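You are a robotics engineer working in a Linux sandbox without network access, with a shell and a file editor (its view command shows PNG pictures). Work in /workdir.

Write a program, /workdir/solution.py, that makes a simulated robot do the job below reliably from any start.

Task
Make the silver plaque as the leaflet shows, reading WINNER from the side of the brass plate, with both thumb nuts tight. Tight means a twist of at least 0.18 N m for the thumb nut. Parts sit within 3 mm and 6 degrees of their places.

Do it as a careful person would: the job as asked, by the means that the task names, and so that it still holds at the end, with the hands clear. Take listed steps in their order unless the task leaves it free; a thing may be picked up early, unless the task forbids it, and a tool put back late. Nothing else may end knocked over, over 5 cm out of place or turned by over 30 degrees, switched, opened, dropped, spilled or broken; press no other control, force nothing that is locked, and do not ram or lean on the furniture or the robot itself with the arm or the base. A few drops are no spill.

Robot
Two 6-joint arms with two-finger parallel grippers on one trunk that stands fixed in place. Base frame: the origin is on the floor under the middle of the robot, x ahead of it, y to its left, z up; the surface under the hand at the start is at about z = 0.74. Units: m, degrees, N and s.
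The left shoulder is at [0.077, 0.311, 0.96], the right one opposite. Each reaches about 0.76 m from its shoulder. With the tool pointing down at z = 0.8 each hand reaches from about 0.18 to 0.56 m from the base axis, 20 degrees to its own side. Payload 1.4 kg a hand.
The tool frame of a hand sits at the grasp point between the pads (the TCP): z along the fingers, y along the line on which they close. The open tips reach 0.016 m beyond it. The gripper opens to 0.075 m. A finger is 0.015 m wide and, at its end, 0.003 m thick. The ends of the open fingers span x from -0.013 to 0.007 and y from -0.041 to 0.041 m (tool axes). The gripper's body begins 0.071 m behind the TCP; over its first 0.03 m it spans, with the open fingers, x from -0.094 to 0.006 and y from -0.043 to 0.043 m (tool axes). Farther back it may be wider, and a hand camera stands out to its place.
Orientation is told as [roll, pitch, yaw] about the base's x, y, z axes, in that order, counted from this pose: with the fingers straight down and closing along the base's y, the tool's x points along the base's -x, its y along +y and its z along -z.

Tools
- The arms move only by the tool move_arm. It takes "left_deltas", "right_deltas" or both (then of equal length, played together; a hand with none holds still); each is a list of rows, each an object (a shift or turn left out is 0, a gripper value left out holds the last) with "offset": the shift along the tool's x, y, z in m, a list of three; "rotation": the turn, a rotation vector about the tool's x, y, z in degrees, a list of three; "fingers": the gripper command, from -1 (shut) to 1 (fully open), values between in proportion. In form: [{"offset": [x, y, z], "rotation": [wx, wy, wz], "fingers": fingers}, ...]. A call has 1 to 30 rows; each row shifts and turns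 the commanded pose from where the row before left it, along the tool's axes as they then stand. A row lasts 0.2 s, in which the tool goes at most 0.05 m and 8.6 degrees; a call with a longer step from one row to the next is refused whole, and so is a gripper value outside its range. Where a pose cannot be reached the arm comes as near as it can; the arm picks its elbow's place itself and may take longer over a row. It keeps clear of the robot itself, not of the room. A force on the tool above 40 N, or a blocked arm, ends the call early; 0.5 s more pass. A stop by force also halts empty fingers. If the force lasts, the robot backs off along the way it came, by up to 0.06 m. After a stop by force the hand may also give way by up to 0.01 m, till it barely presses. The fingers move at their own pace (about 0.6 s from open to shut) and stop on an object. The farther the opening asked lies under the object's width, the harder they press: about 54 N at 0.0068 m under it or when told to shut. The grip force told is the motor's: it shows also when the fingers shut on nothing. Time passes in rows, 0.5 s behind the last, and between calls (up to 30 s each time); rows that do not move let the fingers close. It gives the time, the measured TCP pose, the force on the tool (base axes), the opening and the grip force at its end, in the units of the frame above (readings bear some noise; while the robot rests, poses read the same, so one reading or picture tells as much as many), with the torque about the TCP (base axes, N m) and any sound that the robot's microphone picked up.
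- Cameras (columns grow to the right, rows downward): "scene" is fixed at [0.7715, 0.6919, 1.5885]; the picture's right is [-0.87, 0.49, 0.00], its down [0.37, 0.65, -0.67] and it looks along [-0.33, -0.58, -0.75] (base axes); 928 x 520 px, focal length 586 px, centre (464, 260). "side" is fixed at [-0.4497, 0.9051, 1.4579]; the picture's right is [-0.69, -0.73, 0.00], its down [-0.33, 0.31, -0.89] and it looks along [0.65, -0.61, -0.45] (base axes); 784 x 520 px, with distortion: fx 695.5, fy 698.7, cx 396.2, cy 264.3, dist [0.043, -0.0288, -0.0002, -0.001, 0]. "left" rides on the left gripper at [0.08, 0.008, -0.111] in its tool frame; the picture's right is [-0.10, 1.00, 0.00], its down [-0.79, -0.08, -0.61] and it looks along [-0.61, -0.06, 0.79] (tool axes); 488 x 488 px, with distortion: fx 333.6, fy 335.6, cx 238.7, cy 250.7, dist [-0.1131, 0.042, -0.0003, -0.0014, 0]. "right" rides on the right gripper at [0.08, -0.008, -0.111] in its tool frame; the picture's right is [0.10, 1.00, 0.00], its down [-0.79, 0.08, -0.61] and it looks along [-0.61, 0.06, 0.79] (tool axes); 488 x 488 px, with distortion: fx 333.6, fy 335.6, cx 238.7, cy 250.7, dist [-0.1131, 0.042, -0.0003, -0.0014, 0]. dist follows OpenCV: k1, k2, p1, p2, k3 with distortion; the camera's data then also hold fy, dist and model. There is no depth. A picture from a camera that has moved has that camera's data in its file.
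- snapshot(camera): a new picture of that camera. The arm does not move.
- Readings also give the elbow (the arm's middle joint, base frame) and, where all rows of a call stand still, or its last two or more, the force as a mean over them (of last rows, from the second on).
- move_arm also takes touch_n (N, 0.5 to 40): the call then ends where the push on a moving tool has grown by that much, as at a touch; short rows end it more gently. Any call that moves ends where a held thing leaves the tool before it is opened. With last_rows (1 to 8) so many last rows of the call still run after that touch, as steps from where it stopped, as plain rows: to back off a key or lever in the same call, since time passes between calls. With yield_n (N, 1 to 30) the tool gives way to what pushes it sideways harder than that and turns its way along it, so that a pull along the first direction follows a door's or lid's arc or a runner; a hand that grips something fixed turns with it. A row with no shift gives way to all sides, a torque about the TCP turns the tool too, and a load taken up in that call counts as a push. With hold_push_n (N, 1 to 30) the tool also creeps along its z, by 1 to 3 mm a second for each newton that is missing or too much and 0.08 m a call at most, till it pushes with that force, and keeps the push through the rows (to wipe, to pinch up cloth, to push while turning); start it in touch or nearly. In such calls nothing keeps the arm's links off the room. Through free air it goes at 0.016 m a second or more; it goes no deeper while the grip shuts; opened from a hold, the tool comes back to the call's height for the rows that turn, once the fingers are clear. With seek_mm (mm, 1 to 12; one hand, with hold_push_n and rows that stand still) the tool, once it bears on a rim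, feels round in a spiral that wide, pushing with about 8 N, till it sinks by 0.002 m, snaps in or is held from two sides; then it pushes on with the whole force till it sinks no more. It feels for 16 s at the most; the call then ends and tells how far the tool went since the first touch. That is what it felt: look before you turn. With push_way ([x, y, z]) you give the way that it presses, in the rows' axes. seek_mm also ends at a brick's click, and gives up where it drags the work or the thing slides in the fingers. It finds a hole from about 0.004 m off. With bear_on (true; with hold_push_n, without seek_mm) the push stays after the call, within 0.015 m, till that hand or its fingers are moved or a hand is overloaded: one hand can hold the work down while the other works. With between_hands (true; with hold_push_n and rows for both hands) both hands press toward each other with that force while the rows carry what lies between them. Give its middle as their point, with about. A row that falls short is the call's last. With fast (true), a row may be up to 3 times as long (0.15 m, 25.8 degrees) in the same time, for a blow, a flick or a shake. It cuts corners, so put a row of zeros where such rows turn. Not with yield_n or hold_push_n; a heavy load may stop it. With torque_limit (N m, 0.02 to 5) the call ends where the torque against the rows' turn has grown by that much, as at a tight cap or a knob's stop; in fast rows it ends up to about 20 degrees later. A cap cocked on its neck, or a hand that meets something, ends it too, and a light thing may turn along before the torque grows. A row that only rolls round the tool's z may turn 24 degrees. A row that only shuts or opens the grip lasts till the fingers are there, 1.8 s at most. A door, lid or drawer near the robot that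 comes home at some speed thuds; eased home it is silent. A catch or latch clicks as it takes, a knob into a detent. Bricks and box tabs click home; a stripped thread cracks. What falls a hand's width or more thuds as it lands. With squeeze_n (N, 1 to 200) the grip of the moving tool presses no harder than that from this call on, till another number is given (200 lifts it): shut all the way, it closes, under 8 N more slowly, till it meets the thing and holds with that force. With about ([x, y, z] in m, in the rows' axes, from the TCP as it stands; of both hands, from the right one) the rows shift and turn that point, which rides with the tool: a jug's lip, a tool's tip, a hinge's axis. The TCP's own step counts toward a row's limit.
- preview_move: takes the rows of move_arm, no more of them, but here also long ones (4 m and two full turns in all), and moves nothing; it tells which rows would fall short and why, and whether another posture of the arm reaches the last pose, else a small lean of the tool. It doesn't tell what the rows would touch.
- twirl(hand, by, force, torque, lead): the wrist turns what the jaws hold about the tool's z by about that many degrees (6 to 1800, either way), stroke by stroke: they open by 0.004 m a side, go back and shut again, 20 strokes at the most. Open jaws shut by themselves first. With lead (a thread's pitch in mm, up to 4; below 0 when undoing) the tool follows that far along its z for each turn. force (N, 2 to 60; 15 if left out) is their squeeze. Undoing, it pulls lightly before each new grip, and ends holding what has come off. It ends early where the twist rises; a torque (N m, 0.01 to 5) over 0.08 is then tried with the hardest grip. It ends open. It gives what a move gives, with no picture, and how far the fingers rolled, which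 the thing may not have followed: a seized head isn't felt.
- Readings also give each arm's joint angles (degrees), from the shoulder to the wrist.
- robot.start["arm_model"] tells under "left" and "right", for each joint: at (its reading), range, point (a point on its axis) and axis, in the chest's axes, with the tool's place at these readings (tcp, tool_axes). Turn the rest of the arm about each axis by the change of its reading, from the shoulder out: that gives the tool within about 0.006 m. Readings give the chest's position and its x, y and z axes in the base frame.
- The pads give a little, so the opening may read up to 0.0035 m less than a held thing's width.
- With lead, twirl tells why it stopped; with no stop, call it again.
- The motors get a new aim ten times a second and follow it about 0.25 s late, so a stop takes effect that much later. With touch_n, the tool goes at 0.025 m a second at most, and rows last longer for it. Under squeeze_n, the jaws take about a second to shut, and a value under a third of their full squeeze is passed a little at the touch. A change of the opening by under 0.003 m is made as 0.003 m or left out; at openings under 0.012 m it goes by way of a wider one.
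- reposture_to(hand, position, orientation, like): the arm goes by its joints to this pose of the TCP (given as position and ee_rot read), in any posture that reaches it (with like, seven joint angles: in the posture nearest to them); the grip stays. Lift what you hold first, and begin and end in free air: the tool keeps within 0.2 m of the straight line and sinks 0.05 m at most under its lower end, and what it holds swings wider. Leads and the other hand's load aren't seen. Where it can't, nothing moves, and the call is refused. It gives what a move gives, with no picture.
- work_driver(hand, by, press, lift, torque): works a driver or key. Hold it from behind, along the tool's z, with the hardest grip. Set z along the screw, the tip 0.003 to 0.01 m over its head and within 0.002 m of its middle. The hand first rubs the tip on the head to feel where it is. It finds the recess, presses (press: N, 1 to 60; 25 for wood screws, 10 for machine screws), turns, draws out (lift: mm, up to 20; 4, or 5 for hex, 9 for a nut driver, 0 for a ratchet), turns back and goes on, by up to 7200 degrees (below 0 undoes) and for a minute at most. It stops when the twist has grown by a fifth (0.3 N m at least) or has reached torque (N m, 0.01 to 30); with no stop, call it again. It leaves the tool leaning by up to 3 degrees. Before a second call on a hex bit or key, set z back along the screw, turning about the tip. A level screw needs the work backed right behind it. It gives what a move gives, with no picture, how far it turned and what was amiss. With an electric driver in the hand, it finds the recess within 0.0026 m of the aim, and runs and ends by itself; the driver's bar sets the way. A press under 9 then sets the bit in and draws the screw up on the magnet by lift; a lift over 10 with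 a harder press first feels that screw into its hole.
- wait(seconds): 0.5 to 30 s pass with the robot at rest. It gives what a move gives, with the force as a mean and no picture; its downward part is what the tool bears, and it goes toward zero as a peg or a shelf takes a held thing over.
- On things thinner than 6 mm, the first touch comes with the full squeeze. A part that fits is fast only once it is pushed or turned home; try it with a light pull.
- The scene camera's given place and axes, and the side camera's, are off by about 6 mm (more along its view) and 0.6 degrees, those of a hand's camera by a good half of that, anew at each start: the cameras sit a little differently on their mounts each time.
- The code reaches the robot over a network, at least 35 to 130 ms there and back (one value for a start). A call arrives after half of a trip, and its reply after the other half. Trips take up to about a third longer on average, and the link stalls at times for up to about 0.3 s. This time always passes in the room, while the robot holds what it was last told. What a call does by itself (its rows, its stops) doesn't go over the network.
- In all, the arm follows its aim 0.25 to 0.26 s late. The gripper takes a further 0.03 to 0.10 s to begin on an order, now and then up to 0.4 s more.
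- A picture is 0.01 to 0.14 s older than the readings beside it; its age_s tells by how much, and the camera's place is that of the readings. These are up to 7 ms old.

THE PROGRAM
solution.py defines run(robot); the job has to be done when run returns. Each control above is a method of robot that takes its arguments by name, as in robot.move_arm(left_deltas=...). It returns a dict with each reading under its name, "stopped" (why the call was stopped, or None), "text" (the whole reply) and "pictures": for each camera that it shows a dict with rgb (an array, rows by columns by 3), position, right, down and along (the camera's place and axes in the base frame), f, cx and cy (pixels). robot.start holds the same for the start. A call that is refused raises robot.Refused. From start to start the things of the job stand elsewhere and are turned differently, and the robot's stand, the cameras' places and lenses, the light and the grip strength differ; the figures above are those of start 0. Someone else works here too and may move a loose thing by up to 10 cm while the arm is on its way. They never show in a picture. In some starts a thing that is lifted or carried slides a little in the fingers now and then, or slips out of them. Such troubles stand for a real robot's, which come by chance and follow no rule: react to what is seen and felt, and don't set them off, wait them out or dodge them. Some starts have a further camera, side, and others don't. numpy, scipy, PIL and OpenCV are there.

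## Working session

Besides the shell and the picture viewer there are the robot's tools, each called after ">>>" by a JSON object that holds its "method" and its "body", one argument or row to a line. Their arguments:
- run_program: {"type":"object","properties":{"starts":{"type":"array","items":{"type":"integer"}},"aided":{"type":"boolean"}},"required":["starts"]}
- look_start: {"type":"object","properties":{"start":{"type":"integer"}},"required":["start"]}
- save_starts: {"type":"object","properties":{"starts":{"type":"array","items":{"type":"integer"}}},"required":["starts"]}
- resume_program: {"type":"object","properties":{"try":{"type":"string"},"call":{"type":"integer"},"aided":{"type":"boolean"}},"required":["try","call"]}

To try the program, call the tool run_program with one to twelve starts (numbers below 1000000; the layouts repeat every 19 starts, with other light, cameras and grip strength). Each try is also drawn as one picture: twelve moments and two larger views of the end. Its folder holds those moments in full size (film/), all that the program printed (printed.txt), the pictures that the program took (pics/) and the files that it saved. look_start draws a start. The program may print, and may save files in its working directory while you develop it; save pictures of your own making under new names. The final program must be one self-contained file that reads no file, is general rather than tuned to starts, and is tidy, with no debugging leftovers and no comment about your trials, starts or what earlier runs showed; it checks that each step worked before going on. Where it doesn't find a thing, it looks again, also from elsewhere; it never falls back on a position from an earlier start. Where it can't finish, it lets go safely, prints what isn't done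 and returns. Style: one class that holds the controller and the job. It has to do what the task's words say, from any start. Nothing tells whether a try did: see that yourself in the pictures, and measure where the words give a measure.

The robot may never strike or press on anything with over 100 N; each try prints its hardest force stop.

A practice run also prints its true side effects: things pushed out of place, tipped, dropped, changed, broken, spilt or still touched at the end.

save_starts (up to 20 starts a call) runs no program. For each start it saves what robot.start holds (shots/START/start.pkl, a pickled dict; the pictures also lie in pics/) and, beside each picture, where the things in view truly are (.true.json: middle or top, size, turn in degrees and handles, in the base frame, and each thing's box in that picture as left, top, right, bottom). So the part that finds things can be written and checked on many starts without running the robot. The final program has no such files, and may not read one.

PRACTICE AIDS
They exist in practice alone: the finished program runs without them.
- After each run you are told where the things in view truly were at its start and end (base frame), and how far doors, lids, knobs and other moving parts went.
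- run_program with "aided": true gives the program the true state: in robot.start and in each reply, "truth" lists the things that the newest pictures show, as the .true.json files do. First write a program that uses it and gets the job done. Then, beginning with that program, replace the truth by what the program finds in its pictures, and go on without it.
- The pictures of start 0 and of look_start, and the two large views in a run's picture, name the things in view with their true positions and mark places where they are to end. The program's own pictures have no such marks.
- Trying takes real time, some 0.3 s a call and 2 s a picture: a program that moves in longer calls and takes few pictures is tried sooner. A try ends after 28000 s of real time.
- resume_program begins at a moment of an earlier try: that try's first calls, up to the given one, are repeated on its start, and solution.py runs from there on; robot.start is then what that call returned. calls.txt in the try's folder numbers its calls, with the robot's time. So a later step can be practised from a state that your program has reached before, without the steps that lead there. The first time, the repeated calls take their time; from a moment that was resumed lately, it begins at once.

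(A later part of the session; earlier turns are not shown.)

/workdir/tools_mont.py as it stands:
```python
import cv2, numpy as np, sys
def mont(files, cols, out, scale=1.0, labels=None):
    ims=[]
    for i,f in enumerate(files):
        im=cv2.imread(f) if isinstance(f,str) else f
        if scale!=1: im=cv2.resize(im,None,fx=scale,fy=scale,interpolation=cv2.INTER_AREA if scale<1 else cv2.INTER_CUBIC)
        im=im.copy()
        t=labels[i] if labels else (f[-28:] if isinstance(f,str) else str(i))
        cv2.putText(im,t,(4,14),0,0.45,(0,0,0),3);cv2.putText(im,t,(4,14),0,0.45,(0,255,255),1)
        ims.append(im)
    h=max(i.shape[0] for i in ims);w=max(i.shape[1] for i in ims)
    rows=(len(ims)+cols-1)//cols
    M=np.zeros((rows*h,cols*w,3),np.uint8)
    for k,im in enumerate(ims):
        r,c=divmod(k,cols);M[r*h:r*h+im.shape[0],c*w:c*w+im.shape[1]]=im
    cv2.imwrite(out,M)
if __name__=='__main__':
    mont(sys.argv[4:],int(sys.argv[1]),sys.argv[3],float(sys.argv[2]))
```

View /workdir/tmp/a.png

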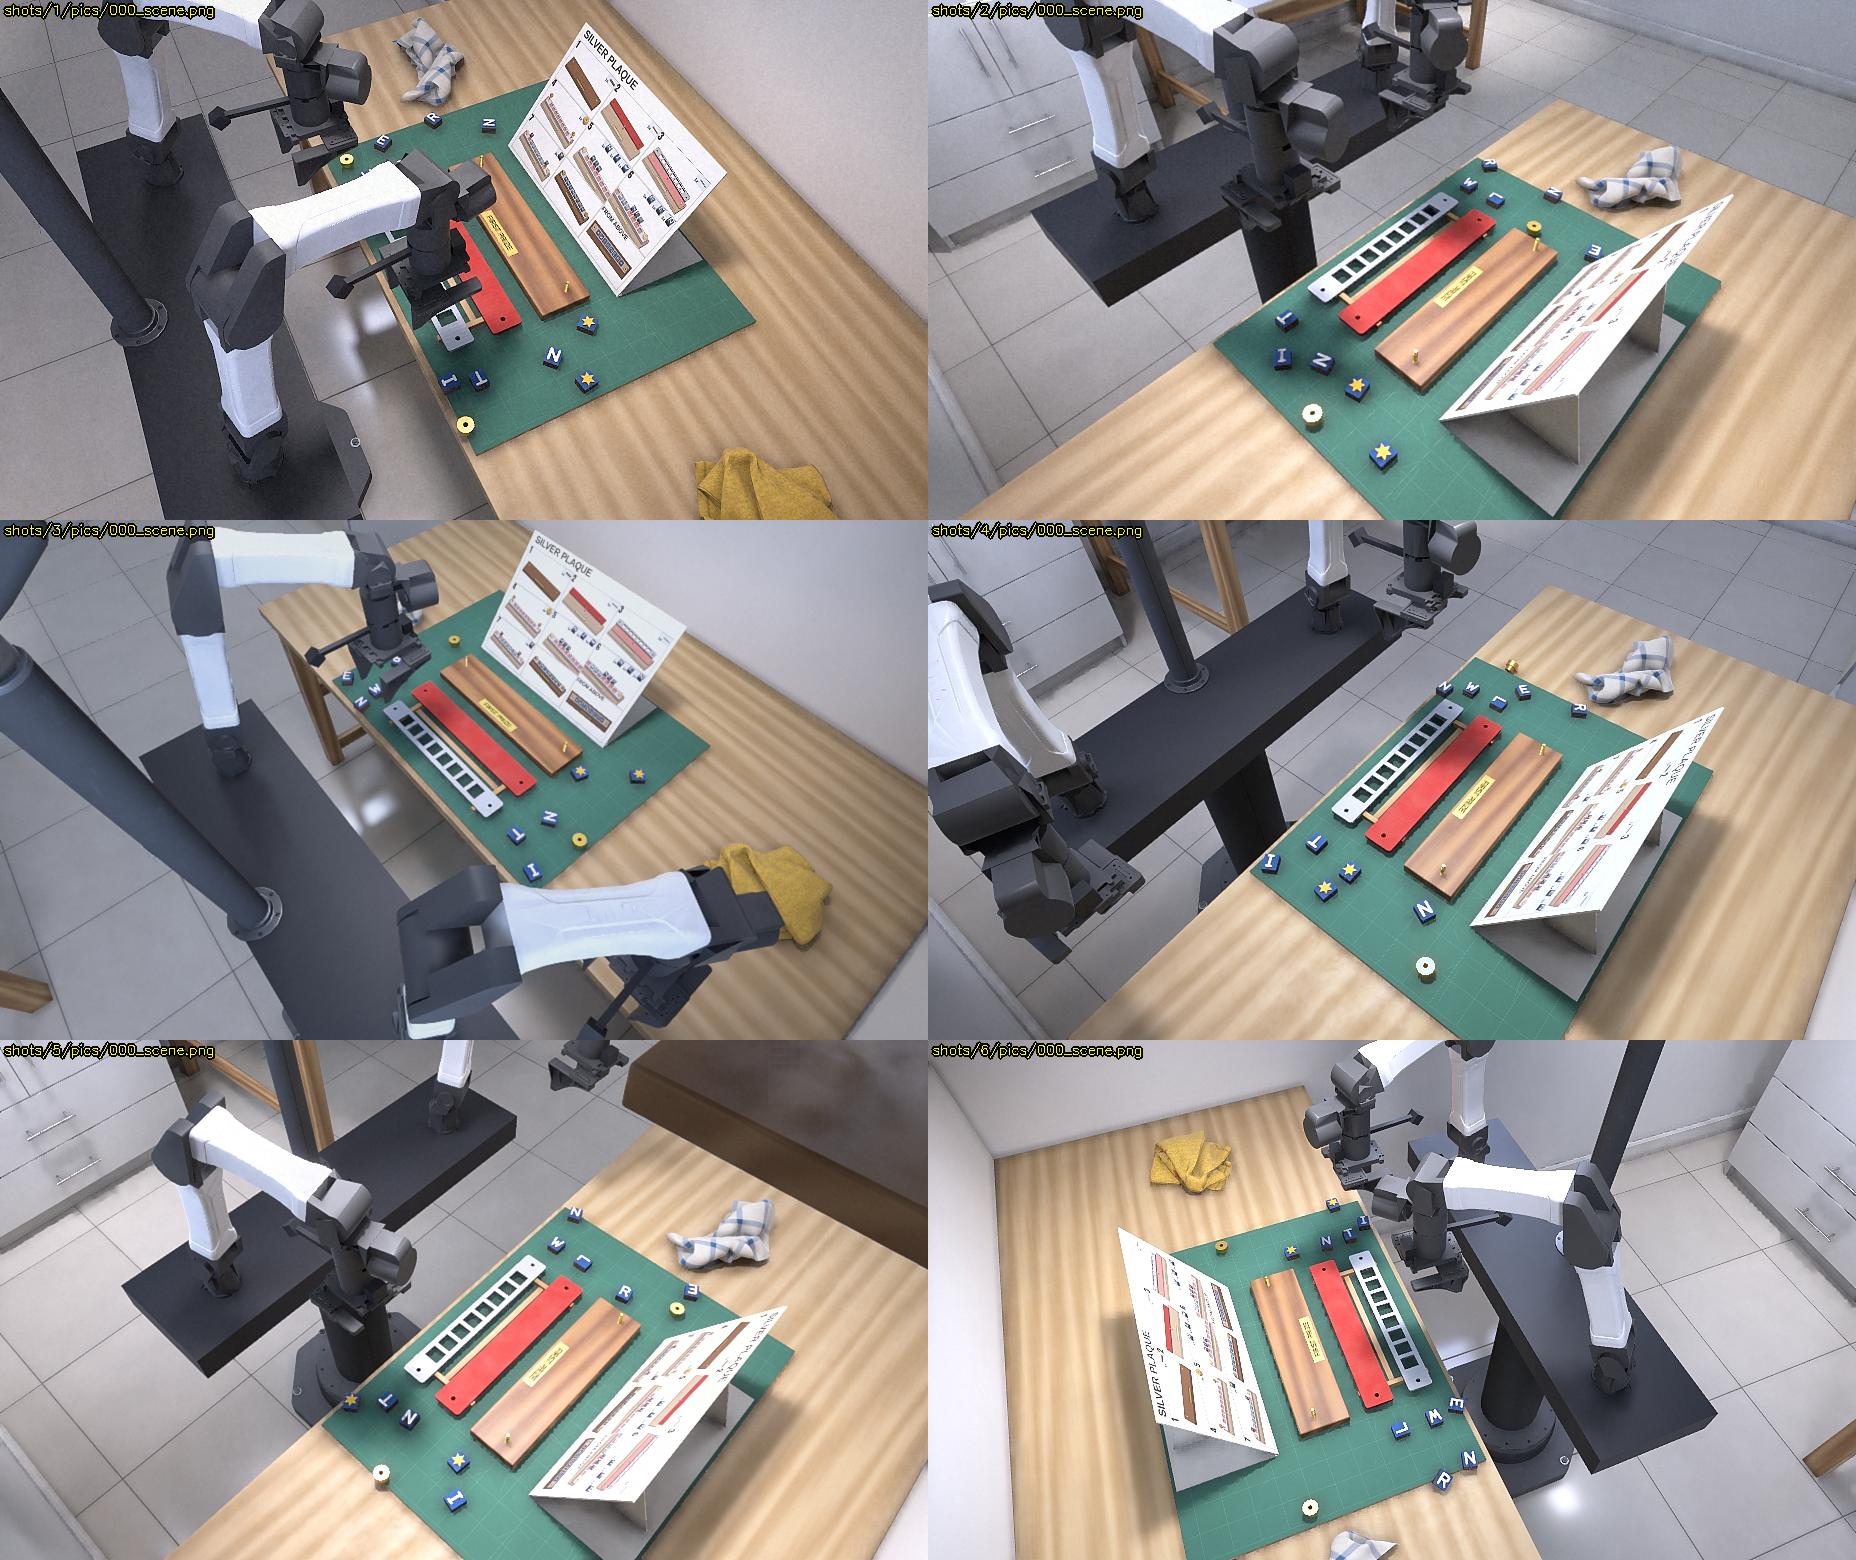

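View /workdir/tmp/b.png

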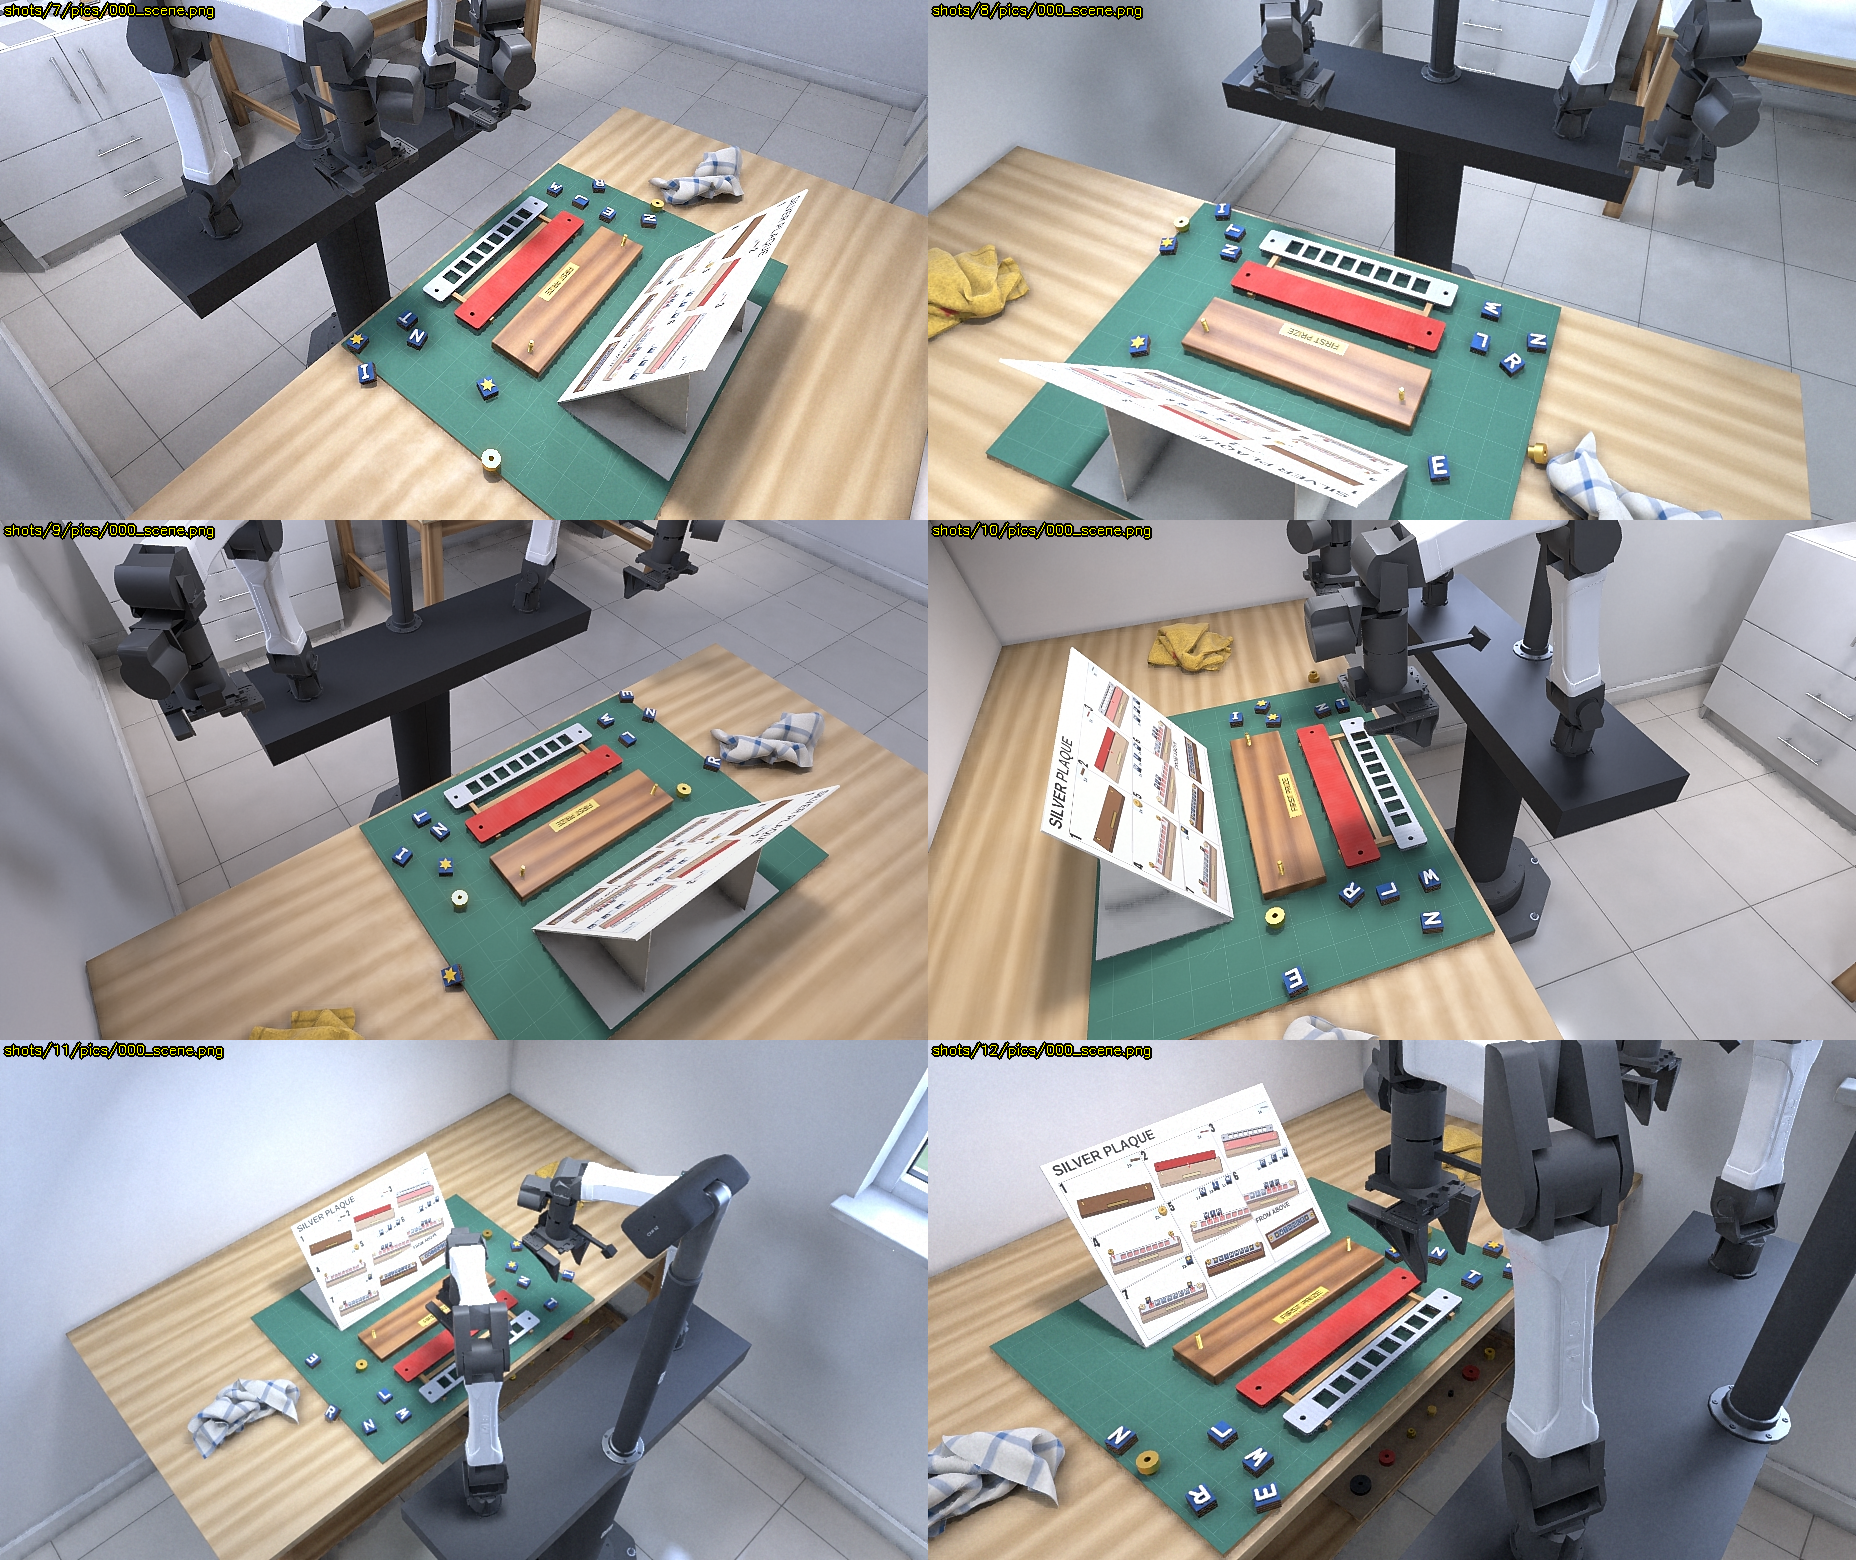

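View /workdir/tmp/c.png

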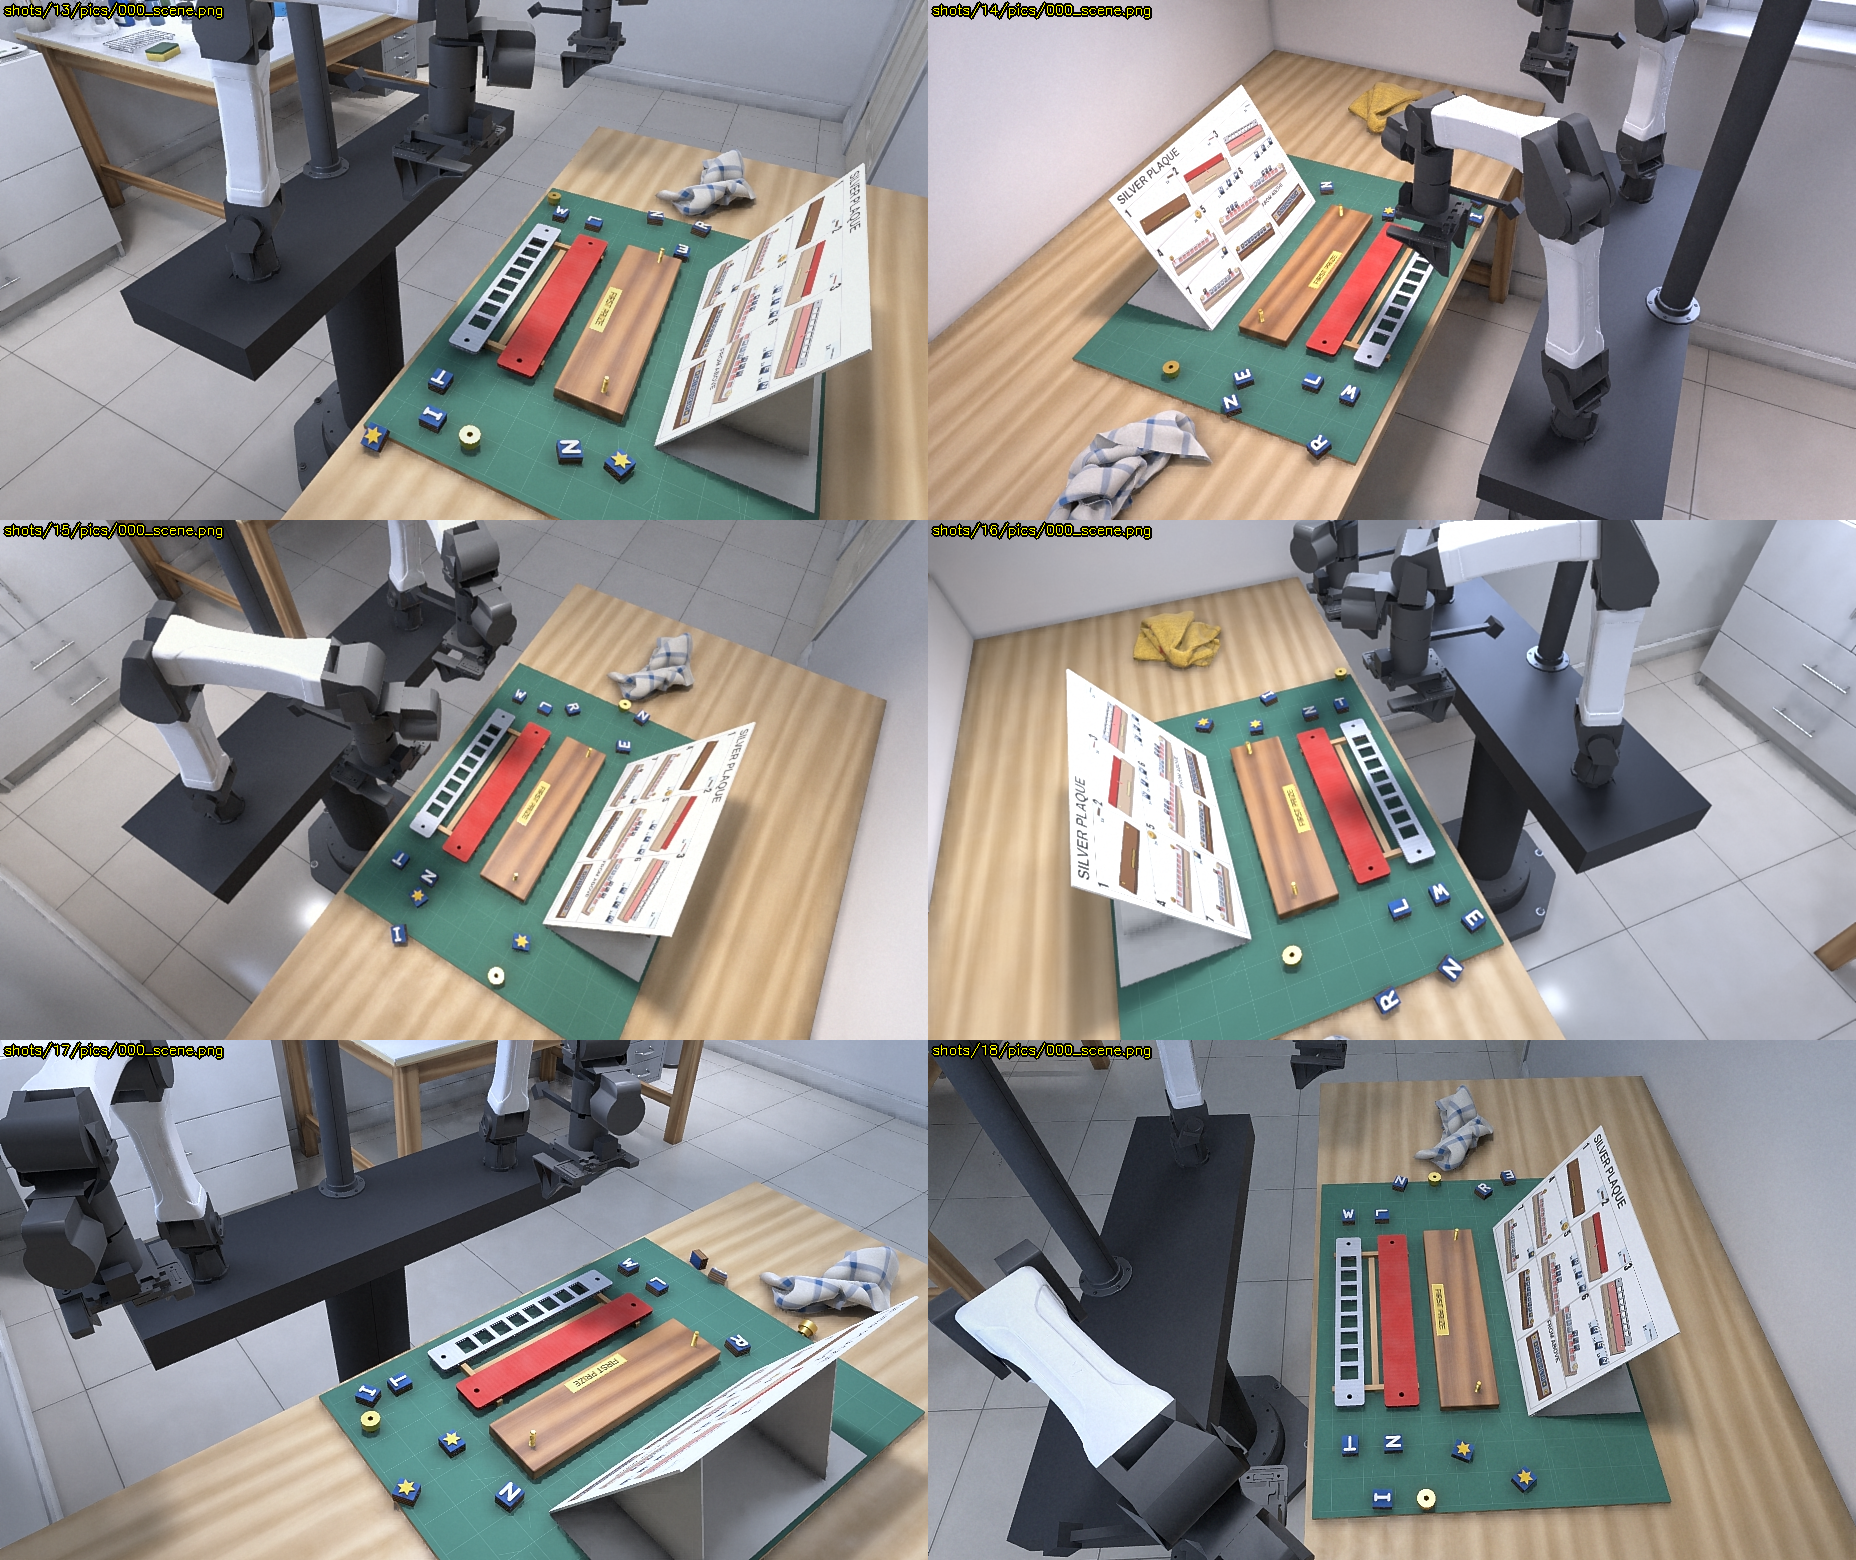

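```bash
cd /workdir; python3 - <<'E'
import json,glob,pickle
for s in range(13,19):
    T={}
    for f in glob.glob(f'shots/{s}/pics/*.true.json'):
        for t in json.load(open(f))['things']:
            if 'yaw' not in t: print('   ',t); continue
            T[(t['name'],tuple(t['centre']))]=t
    print('---',s)
    print('; '.join(f"{k[0].replace('letter ','').replace(' tile','')} {k[1][0]:.3f},{k[1][1]:.3f},{k[1][2]:.3f} {t['yaw']:.0f}"+(f" TILT{t['tilt']}" if t['tilt'] else '') for k,t in sorted(T.items())))
for s in range(19):
    d=pickle.load(open(f'shots/{s}/start.pkl','rb'))
    p=d['pictures']
    print(s,list(p),d['left_position'],d['right_position'],d['left_ee_rot'],d['chest position'],p['scene']['position'],p['scene']['f'],p['left']['f'],p['left']['rgb'].shape,p['left'].get('dist'), p['scene'].get('dist'))
E
python3 - <<'E'
import cv2
im=cv2.imread('/workdir/shots/12/pics/000_scene.png')[30:320,100:420]
cv2.imwrite('/workdir/tmp/a.png',cv2.resize(im,None,fx=4,fy=4,interpolation=cv2.INTER_CUBIC))
E
```

```text
    {'name': 'towel', 'centre': [0.634, 0.49, 0.764], 'corners': [[0.519, 0.408, 0.745], [0.614, 0.36, 0.766], [0.712, 0.517, 0.743], [0.589, 0.615, 0.741]], 'top_z': 0.816, 'own_corners': [[0.589, 0.615, 0.741], [0.69, 0.508, 0.741], [0.519, 0.408, 0.745], [0.66, 0.599, 0.767]], 'lies_open': 0.16, 'box': [290, 116, 314, 132]}
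    {'name': 'towel', 'centre': [0.634, 0.49, 0.764], 'corners': [[0.519, 0.408, 0.745], [0.614, 0.36, 0.766], [0.712, 0.517, 0.743], [0.589, 0.615, 0.741]], 'top_z': 0.816, 'own_corners': [[0.589, 0.615, 0.741], [0.69, 0.508, 0.741], [0.519, 0.408, 0.745], [0.66, 0.599, 0.767]], 'lies_open': 0.16, 'box': [655, 149, 757, 216]}
    {'name': 'towel', 'centre': [0.634, 0.49, 0.764], 'corners': [[0.519, 0.408, 0.745], [0.614, 0.36, 0.766], [0.712, 0.517, 0.743], [0.589, 0.615, 0.741]], 'top_z': 0.816, 'own_corners': [[0.589, 0.615, 0.741], [0.69, 0.508, 0.741], [0.519, 0.408, 0.745], [0.66, 0.599, 0.767]], 'lies_open': 0.16}
    {'name': 'towel', 'centre': [0.634, 0.49, 0.764], 'corners': [[0.519, 0.408, 0.745], [0.614, 0.36, 0.766], [0.712, 0.517, 0.743], [0.589, 0.615, 0.741]], 'top_z': 0.816, 'own_corners': [[0.589, 0.615, 0.741], [0.69, 0.508, 0.741], [0.519, 0.408, 0.745], [0.66, 0.599, 0.767]], 'lies_open': 0.16, 'box': [201, 259, 340, 353]}
--- 13
backing strip 0.458,-0.035,0.765 -90; e 0.616,0.200,0.759 -179; i 0.393,-0.347,0.759 90; l 0.440,0.215,0.759 -90; n 0.544,0.297,0.759 -75; n 0.575,-0.308,0.759 119; r 0.634,0.300,0.759 78; t 0.370,-0.285,0.759 180; w 0.370,0.215,0.759 0; star 0.339,-0.407,0.755 2 TILT24; star 0.638,-0.296,0.759 157; strip rest 0.415,-0.035,0.755 -90; thumb nut 0.337,0.260,0.760 -3; thumb nut 0.453,-0.354,0.760 -58; window strip 0.370,-0.035,0.765 -90
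--- 14
backing strip 0.508,0.065,0.765 -90; e 0.605,0.353,0.759 -43; i 0.366,-0.215,0.759 86; l 0.490,0.315,0.759 -90; n 0.594,0.409,0.759 46; n 0.717,-0.194,0.759 121; r 0.423,0.424,0.759 -22; t 0.420,-0.185,0.759 180; w 0.420,0.315,0.759 0; plaque base 0.622,0.065,0.775 -90; star 0.379,-0.280,0.759 160; star 0.548,-0.161,0.759 -170; strip rest 0.465,0.065,0.755 -90; thumb nut 0.461,-0.276,0.760 -97; thumb nut 0.728,0.387,0.760 -31; window strip 0.420,0.065,0.765 -90
--- 15
backing strip 0.458,0.065,0.765 -90; e 0.644,0.310,0.759 112; i 0.452,-0.303,0.756 38 TILT23; l 0.440,0.315,0.759 -90; n 0.440,-0.185,0.759 -90; n 0.649,0.412,0.759 169; r 0.498,0.348,0.759 -42; t 0.370,-0.185,0.759 -180; w 0.370,0.315,0.759 0; plaque base 0.572,0.065,0.775 -90; star 0.444,-0.228,0.759 68; star 0.653,-0.197,0.759 111; strip rest 0.415,0.065,0.755 -90; thumb nut 0.600,0.419,0.760 -135; thumb nut 0.643,-0.273,0.760 -76; window strip 0.370,0.065,0.765 -90
--- 16
backing strip 0.458,0.115,0.765 -90; e 0.340,0.427,0.759 104; i 0.511,-0.218,0.759 108; l 0.440,0.365,0.759 -90; n 0.407,0.482,0.757 -152 TILT27; n 0.440,-0.135,0.759 -90; r 0.510,0.489,0.754 -79 TILT28; t 0.370,-0.135,0.759 -180; w 0.370,0.365,0.759 0; plaque base 0.572,0.115,0.775 -90; star 0.557,-0.136,0.759 -11; star 0.657,-0.183,0.759 59; strip rest 0.415,0.115,0.755 -90; thumb nut 0.337,-0.234,0.760 84; thumb nut 0.619,0.380,0.760 -173; window strip 0.370,0.115,0.765 -90
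--- 17
backing strip 0.458,0.115,0.765 -90; e 0.482,0.482,0.757 123 TILT28; i 0.362,-0.186,0.759 120; l 0.440,0.365,0.759 -90; n 0.428,0.498,0.753 -107 TILT90; n 0.625,-0.123,0.759 12; r 0.621,0.356,0.759 -102; w 0.370,0.365,0.759 0; plaque base 0.572,0.115,0.775 -90; plaque project board 0.590,0.115,0.744 -90; star 0.510,-0.135,0.759 -90; star 0.540,-0.229,0.759 124; strip rest 0.415,0.115,0.755 -90; thumb nut 0.413,-0.210,0.760 -55; thumb nut 0.662,0.487,0.752 51 TILT65; window strip 0.370,0.115,0.765 -90
    {'name': 'towel', 'centre': [0.634, 0.49, 0.764], 'corners': [[0.519, 0.408, 0.745], [0.614, 0.36, 0.766], [0.712, 0.517, 0.743], [0.589, 0.615, 0.741]], 'top_z': 0.816, 'own_corners': [[0.589, 0.615, 0.741], [0.69, 0.508, 0.741], [0.519, 0.408, 0.745], [0.66, 0.599, 0.767]], 'lies_open': 0.16, 'box': [56, 387, 135, 466]}
    {'name': 'towel', 'centre': [0.634, 0.49, 0.764], 'corners': [[0.519, 0.408, 0.745], [0.614, 0.36, 0.766], [0.712, 0.517, 0.743], [0.589, 0.615, 0.741]], 'top_z': 0.816, 'own_corners': [[0.589, 0.615, 0.741], [0.69, 0.508, 0.741], [0.519, 0.408, 0.745], [0.66, 0.599, 0.767]], 'lies_open': 0.16, 'box': [485, 45, 566, 131]}
    {'name': 'towel', 'centre': [0.634, 0.49, 0.764], 'corners': [[0.519, 0.408, 0.745], [0.614, 0.36, 0.766], [0.712, 0.517, 0.743], [0.589, 0.615, 0.741]], 'top_z': 0.816, 'own_corners': [[0.589, 0.615, 0.741], [0.69, 0.508, 0.741], [0.519, 0.408, 0.745], [0.66, 0.599, 0.767]], 'lies_open': 0.16}
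    {'name': 'towel', 'centre': [0.634, 0.49, 0.764], 'corners': [[0.519, 0.408, 0.745], [0.614, 0.36, 0.766], [0.712, 0.517, 0.743], [0.589, 0.615, 0.741]], 'top_z': 0.816, 'own_corners': [[0.589, 0.615, 0.741], [0.69, 0.508, 0.741], [0.519, 0.408, 0.745], [0.66, 0.599, 0.767]], 'lies_open': 0.16, 'box': [238, 285, 348, 372]}
--- 18
backing strip 0.458,-0.035,0.765 -90; e 0.726,0.318,0.759 -170; i 0.419,-0.373,0.759 87; l 0.440,0.215,0.759 -90; n 0.440,-0.285,0.759 -90; n 0.484,0.310,0.759 158; r 0.665,0.280,0.759 40; t 0.370,-0.285,0.759 -180; w 0.370,0.215,0.759 0; star 0.552,-0.302,0.759 65; star 0.643,-0.352,0.759 -51; thumb nut 0.486,-0.378,0.760 161; thumb nut 0.560,0.315,0.760 150; window strip 0.370,-0.035,0.765 -90
0 ['scene', 'right', 'left', 'side'] [0.2652, 0.4584, 0.9717] [0.2946, -0.1566, 0.9728] [0.2, 0.1, 0.3] [0.0001, 0.0, 0.96] [0.7715 0.6919 1.5885] 586.2 333.6 (488, 488, 3) [-0.1131  0.042  -0.0003 -0.0014  0.    ] None
1 ['scene', 'right', 'left', 'side'] [0.2617, 0.0754, 1.0079] [0.3289, -0.2181, 0.973] [-0.9, 0.0, -0.2] [-0.0, -0.0, 0.9598] [ 0.1598 -0.7484  1.8668] 714.3 333.6 (488, 488, 3) [-0.1131  0.042  -0.0003 -0.0014  0.    ] None
2 ['scene', 'right', 'left', 'side'] [0.3131, 0.1216, 0.9727] [0.3377, -0.2041, 0.9728] [0.3, -0.4, 0.0] [0.0, 0.0, 0.9601] [ 0.8731 -0.5117  1.478 ] 529.8 333.6 (488, 488, 3) [-0.1131  0.042  -0.0003 -0.0014  0.    ] None
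3 ['scene', 'right', 'left', 'side'] [0.3405, 0.2001, 0.972] [0.2755, -0.4436, 0.971] [-0.1, 0.1, 0.1] [0.0, -0.0002, 0.9599] [ 0.0495 -0.4129  1.6632] 504.1 333.6 (488, 488, 3) [-0.1131  0.042  -0.0003 -0.0014  0.    ] None
4 ['scene', 'right', 'left', 'side'] [0.3206, 0.2289, 1.0301] [0.2929, -0.4169, 0.9687] [0.4, 0.2, -0.2] [-0.0001, -0.0001, 0.96] [ 0.8113 -0.4207  1.6452] 573.2 333.6 (488, 488, 3) [-0.1131  0.042  -0.0003 -0.0014  0.    ] None
5 ['scene', 'right', 'left', 'side'] [0.2758, 0.4436, 1.0237] [0.3309, -0.2131, 0.973] [0.7, 0.3, 0.2] [0.0, -0.0, 0.9599] [ 0.9176 -0.5692  1.9062] 700.0 333.6 (488, 488, 3) [-0.1131  0.042  -0.0003 -0.0014  0.    ] None
6 ['scene', 'right', 'left', 'side'] [0.272, 0.0369, 0.9742] [0.3189, -0.2314, 0.9729] [-0.1, -0.7, -0.3] [-0.0002, -0.0001, 0.96] [0.6466 0.7058 1.9322] 656.1 333.6 (488, 488, 3) [-0.1131  0.042  -0.0003 -0.0014  0.    ] None
7 ['scene', 'right', 'left', 'side'] [0.307, 0.1282, 0.9735] [0.2971, -0.1512, 1.0011] [-0.6, 0.0, -0.2] [0.0001, 0.0002, 0.9599] [ 0.85   -0.5536  1.5011] 500.0 333.6 (488, 488, 3) [-0.1131  0.042  -0.0003 -0.0014  0.    ] None
8 ['scene', 'right', 'left', 'side'] [0.2752, 0.4434, 0.971] [0.2977, -0.1508, 0.973] [1.0, 0.2, 0.3] [-0.0001, 0.0001, 0.9602] [1.0867 0.3183 1.5625] 585.8 333.6 (488, 488, 3) [-0.1131  0.042  -0.0003 -0.0014  0.    ] None
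9 ['scene', 'right', 'left', 'side'] [0.2771, 0.4417, 0.9707] [0.2471, -0.4847, 1.0306] [0.9, 0.1, 0.3] [-0.0001, 0.0002, 0.9599] [ 0.9604 -0.496   1.6006] 517.2 333.6 (488, 488, 3) [-0.1131  0.042  -0.0003 -0.0014  0.    ] None
10 ['scene', 'right', 'left', 'side'] [0.3489, 0.2889, 0.9729] [0.3201, -0.0934, 0.9732] [0.3, -0.3, -0.2] [0.0001, -0.0, 0.9598] [0.5831 0.8586 1.4462] 523.1 333.6 (488, 488, 3) [-0.1131  0.042  -0.0003 -0.0014  0.    ] None
11 ['scene', 'right', 'left', 'side'] [0.3186, 0.0953, 0.9739] [0.2884, -0.1674, 1.0197] [-0.5, 0.2, -0.3] [0.0, -0.0001, 0.96] [-0.3553  0.7382  2.2148] 714.3 333.6 (488, 488, 3) [-0.1131  0.042  -0.0003 -0.0014  0.    ] None
12 ['scene', 'right', 'left', 'side'] [0.3041, 0.1343, 1.0084] [0.2743, -0.4442, 1.0101] [-0.7, 0.0, -0.2] [0.0002, -0.0001, 0.96] [-0.0367  0.6631  1.432 ] 646.9 333.6 (488, 488, 3) [-0.1131  0.042  -0.0003 -0.0014  0.    ] None
13 ['scene', 'right', 'left', 'side'] [0.2959, 0.4106, 0.9734] [0.2826, -0.1762, 1.0204] [0.8, 0.0, 0.3] [-0.0002, 0.0001, 0.96] [ 0.66   -0.7649  1.4089] 584.1 333.6 (488, 488, 3) [-0.1131  0.042  -0.0003 -0.0014  0.    ] None
14 ['scene', 'right', 'left', 'side'] [0.3042, 0.1363, 0.9739] [0.2612, -0.465, 0.971] [-0.6, -0.1, -0.2] [-0.0001, -0.0001, 0.9599] [0.0609 0.9616 1.7419] 714.3 333.6 (488, 488, 3) [-0.1131  0.042  -0.0003 -0.0014  0.    ] None
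15 ['scene', 'right', 'left', 'side'] [0.2921, 0.1587, 0.9726] [0.3068, -0.1434, 1.0001] [1.0, 0.7, -0.3] [0.0001, 0.0001, 0.9601] [ 0.6638 -0.4163  1.6718] 478.2 333.6 (488, 488, 3) [-0.1131  0.042  -0.0003 -0.0014  0.    ] None
16 ['scene', 'right', 'left', 'side'] [0.2995, 0.1484, 0.9734] [0.3164, -0.1096, 0.9728] [0.3, -0.3, -0.3] [-0.0002, -0.0, 0.9602] [0.6142 0.7557 1.5526] 546.0 333.6 (488, 488, 3) [-0.1131  0.042  -0.0003 -0.0014  0.    ] None
17 ['scene', 'right', 'left', 'side'] [0.3323, 0.2152, 0.9728] [0.2762, -0.4427, 1.0125] [0.5, -0.1, -0.1] [-0.0001, -0.0, 0.9601] [ 1.0103 -0.467   1.5294] 681.4 333.6 (488, 488, 3) [-0.1131  0.042  -0.0003 -0.0014  0.    ] None
18 ['scene', 'right', 'left', 'side'] [0.289, 0.4203, 0.9709] [0.2276, -0.4994, 1.031] [0.6, 0.5, 0.2] [0.0, 0.0001, 0.9601] [ 0.4137 -0.631   1.68  ] 587.9 333.6 (488, 488, 3) [-0.1131  0.042  -0.0003 -0.0014  0.    ] None
```

View /workdir/tmp/a.png

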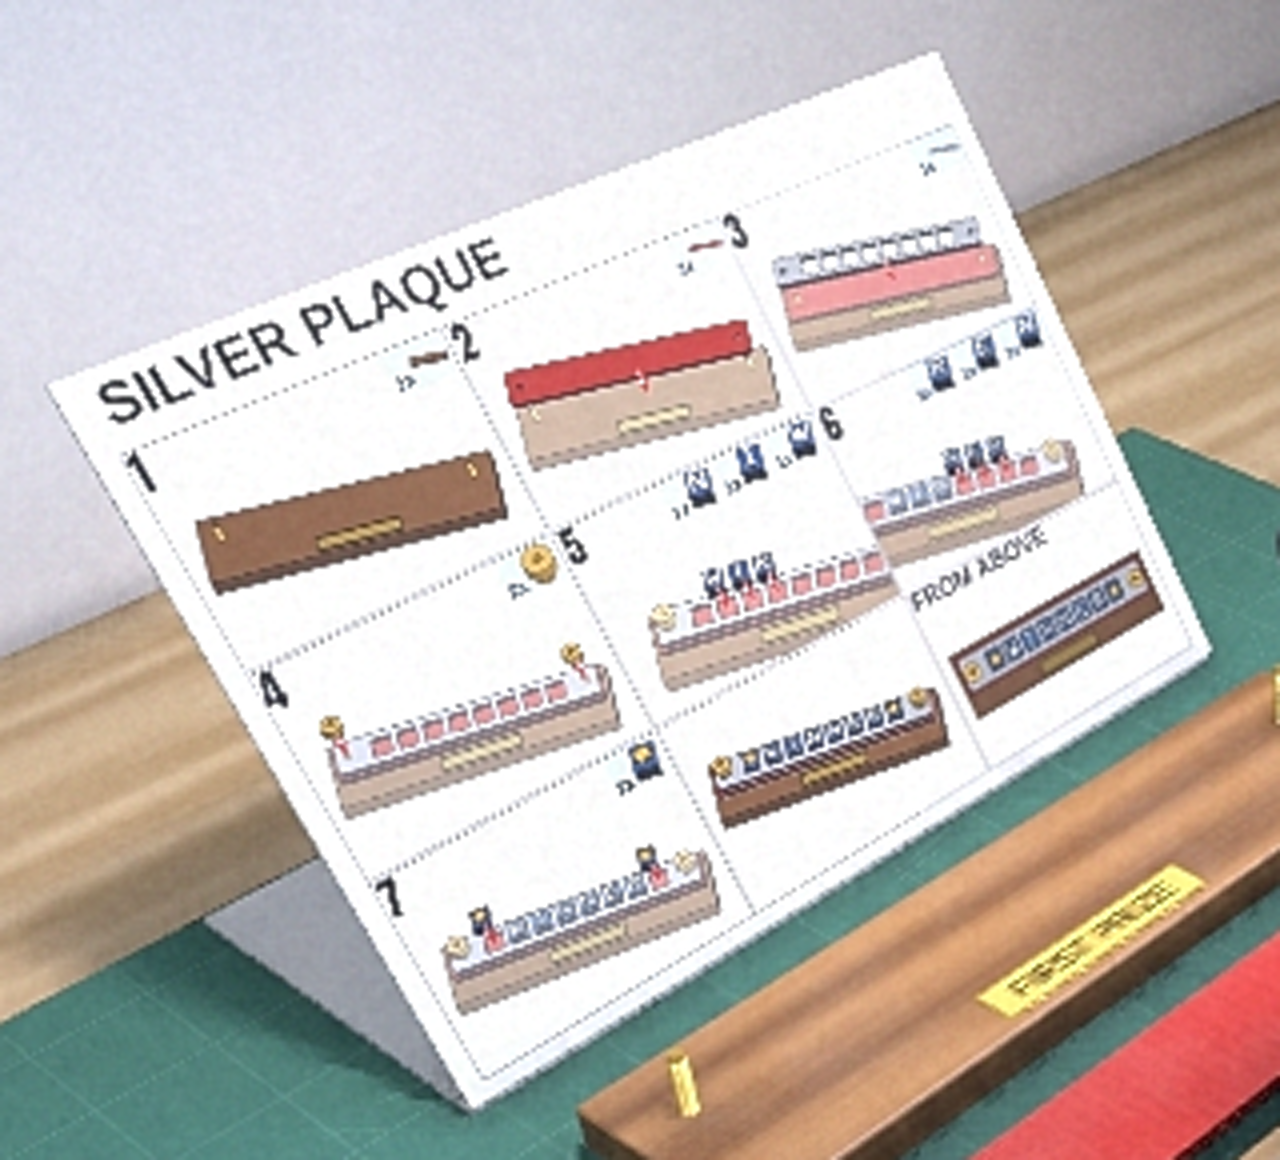

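```bash
mkdir -p /workdir/dev; cd /workdir/dev; mv ../tools_mont.py mont.py; cat > kin.py <<'E'
import numpy as np, pickle
from scipy.spatial.transform import Rotation as Rot
DOWN=np.diag([-1.,1,-1])
def rv(v): return Rot.from_rotvec(np.asarray(v,float)).as_matrix()
def rx(d): return rv([np.radians(d),0,0])
def ry(d): return rv([0,np.radians(d),0])
def rz(d): return rv([0,0,np.radians(d)])
def rpy(e): return Rot.from_euler('xyz',e,degrees=True).as_matrix()@DOWN
def torpy(R): return Rot.from_matrix(R@DOWN).as_euler('xyz',degrees=True)
IDX=[0,1,3,4,5,6]
class Arm:
    def __init__(s,start,h):
        m=start['arm_model'][h]; C=np.array(start['chest axes']).T; c=np.array(start['chest position'])
        s.q0=np.array(m['at'])[IDX]; s.rng=np.array(m['range'])[IDX]
        s.P=np.array(m['point'])[IDX]@C.T+c; A=np.array(m['axis'])[IDX]@C.T; s.A=A/np.linalg.norm(A,axis=1)[:,None]
        s.t=C@np.array(m['tcp'])+c; s.R=C@np.array(m['tool_axes']).T
    def fk(s,q,jac=False):
        R=np.eye(3);t=np.zeros(3);P=[];A=[]
        for i in range(6):
            P.append(R@s.P[i]+t);A.append(R@s.A[i])
            Ri=rv(s.A[i]*np.radians(q[i]-s.q0[i]))
            t=R@(s.P[i]-Ri@s.P[i])+t;R=R@Ri
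        p=R@s.t+t;Rt=R@s.R
        if not jac: return p,Rt
        P=np.array(P);A=np.array(A)
        return p,Rt,np.vstack([np.cross(A,p-P).T,A.T]),P
    def ik(s,p,R,q=None,it=60):
        q=np.array(s.q0 if q is None else q,float)
        for k in range(it):
            pp,RR,J,_=s.fk(q,True)
            e=np.r_[p-pp,0.3*Rot.from_matrix(R@RR.T).as_rotvec()];J=J*np.r_[1,1,1,.3,.3,.3][:,None]
            if np.abs(e).max()<1e-5: break
            d=np.degrees(np.linalg.solve(J.T@J+1e-4*np.eye(6),J.T@e)); d*=min(1,20/np.abs(d).max())
            q=np.clip(q+d,s.rng[:,0],s.rng[:,1])
        return q,np.linalg.norm(e)
if __name__=='__main__':
    st=pickle.load(open('../shots/0/start.pkl','rb'))
    np.set_printoptions(precision=4,suppress=True,linewidth=150)
    for h in ('left','right'):
        a=Arm(st,h)
        p,R,J,P=a.fk([0,0,0,0,90,0],True);print(h,p,R,P,J[3:].T,sep='\n')
    a=Arm(st,'left')
    for yaw in (0,45,90,115):
      for tilt in (-30,-15,0,10,20,30,40,50):
        R=rz(yaw)@ry(-tilt)@DOWN; q=None;best=None
        for x in np.arange(0.4,0.85,0.005):
            q,e=a.ik(np.array([x,0.3,0.785]),R,q)
            if e<5e-4:best=(x,q.copy())
        print(yaw,tilt,best)
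E
python3 kin.py
```

```text
left
[0.0639 0.3    1.7092]
[[ 1.     -0.0006 -0.0001]
 [ 0.0007  1.      0.    ]
 [ 0.0001 -0.      1.    ]]
[[ 0.06    0.3     0.9191]
 [ 0.08    0.3     0.96  ]
 [ 0.0799  0.3     1.224 ]
 [ 0.0199  0.2999  1.469 ]
 [-0.0196  0.3     1.543 ]
 [ 0.0199  0.2999  1.5783]]
[[ 0.      0.     -1.    ]
 [-0.0005  1.      0.    ]
 [-0.0005  1.     -0.    ]
 [-0.0005  1.      0.    ]
 [-1.     -0.0005 -0.0001]
 [ 0.0001 -0.     -1.    ]]
right
[ 0.0642 -0.3     1.7094]
[[ 1.     -0.0004  0.    ]
 [ 0.0004  1.     -0.    ]
 [-0.      0.      1.    ]]
[[ 0.0602 -0.3     0.9191]
 [ 0.0802 -0.2999  0.96  ]
 [ 0.0802 -0.3     1.224 ]
 [ 0.0202 -0.3     1.4691]
 [-0.0192 -0.3     1.5431]
 [ 0.0202 -0.3     1.5784]]
[[ 0.      0.      1.    ]
 [-0.0003  1.      0.    ]
 [-0.0003  1.     -0.    ]
 [-0.0003  1.     -0.    ]
 [ 1.      0.0003 -0.0001]
 [ 0.     -0.      1.    ]]
0 -30 (np.float64(0.405), array([ 0.0339, 68.6389, 54.8552, 86.5096, 89.9962,  0.011 ]))
0 -15 (np.float64(0.4800000000000001), array([ 0.0336, 74.1171, 35.7082, 85.1784, 89.9973,  0.0111]))
0 0 (np.float64(0.5450000000000002), array([ 0.0335, 76.6449, 26.1625, 77.1954, 89.9982,  0.0111]))
0 10 (np.float64(0.5900000000000002), array([ 0.0334, 82.2694, 13.8259, 73.8989, 89.9988,  0.0109]))
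0 20 (np.float64(0.6300000000000002), array([ 0.0333, 76.8605, 25.5969, 57.5463, 89.9994,  0.0107]))
0 30 (np.float64(0.6750000000000003), array([ 0.0332, 82.159 , 17.2849, 50.559 , 89.9999,  0.0104]))
0 40 (np.float64(0.7150000000000003), array([ 0.0331, 83.3038, 18.9824, 37.7168, 90.0003,  0.01  ]))
0 50 (np.float64(0.7500000000000003), array([ 0.0331, 83.9281, 23.203 , 22.8722, 90.0007,  0.0096]))
45 -30 (np.float64(0.45000000000000007), array([-10.1853,  72.438 ,  46.4734,  86.4623,  73.4247,  31.0374]))
45 -15 (np.float64(0.5100000000000001), array([-6.7289, 77.1875, 29.3075, 85.3936, 80.7798, 37.2875]))
45 0 (np.float64(0.5600000000000002), array([-3.3262, 82.4237, 14.4239, 83.1547, 89.9984, 41.6518]))
45 10 (np.float64(0.5900000000000002), array([-1.0586, 79.9979, 18.3339, 74.4322, 96.9155, 43.4809]))
45 20 (np.float64(0.6200000000000002), array([  1.1705,  79.7295,  19.2739,  66.8456, 104.2755,  44.3661]))
45 30 (np.float64(0.6500000000000002), array([  3.2902,  82.0866,  16.2862,  60.605 , 111.9046,  44.1536]))
45 40 (np.float64(0.6750000000000003), array([  5.2739,  78.393 ,  27.0189,  46.3724, 119.6126,  42.6476]))
45 50 (np.float64(0.7050000000000003), array([  6.9746,  85.7536,  16.7192,  41.228 , 127.0973,  39.3952]))
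90 -30 (np.float64(0.5700000000000002), array([-13.3478,  83.1011,  23.2825,  81.228 ,  60.8919,  74.6533]))
90 -15 (np.float64(0.5800000000000002), array([-9.3198, 77.9116, 27.5023, 77.0826, 75.2022, 80.3347]))
90 0 (np.float64(0.5900000000000002), array([-4.7271, 81.1163, 17.0933, 81.7941, 89.9983, 85.2508]))
90 10 (np.float64(0.5900000000000002), array([-1.545 , 77.8754, 22.5061, 79.3451, 99.9945, 88.4082]))
90 20 (np.float64(0.5900000000000002), array([  1.6948,  80.0832,  18.0383,  82.4882, 109.9894,  91.7788]))
90 30 (np.float64(0.5850000000000002), array([  4.9198,  78.4869,  22.4989,  81.8356, 119.8779,  95.6487]))
90 40 (np.float64(0.5750000000000002), array([  8.1045,  76.5594,  28.8338,  81.333 , 129.5232, 100.4988]))
90 50 (np.float64(0.5650000000000002), array([ 11.1204,  79.1462,  27.3277,  86.4408, 138.7393, 106.965 ]))
115 -30 (np.float64(0.6450000000000002), array([-11.6112,  85.0147,  19.3788,  68.012 ,  60.8894, 105.343 ]))
115 -15 (np.float64(0.6300000000000002), array([ -8.2442,  83.0629,  17.0694,  75.4617,  75.6467, 107.2897]))
115 0 (np.float64(0.6050000000000002), array([ -4.3165,  75.6107,  28.2476,  76.1462,  89.9981, 110.6613]))
115 10 (np.float64(0.5900000000000002), array([ -1.418 ,  77.0525,  24.2117,  82.7703,  99.1575, 113.8825]))
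115 20 (np.float64(0.5700000000000002), array([  1.5744,  76.3376,  25.8451,  87.0611, 107.8144, 118.    ]))
115 30 None
115 40 None
115 50 None
```

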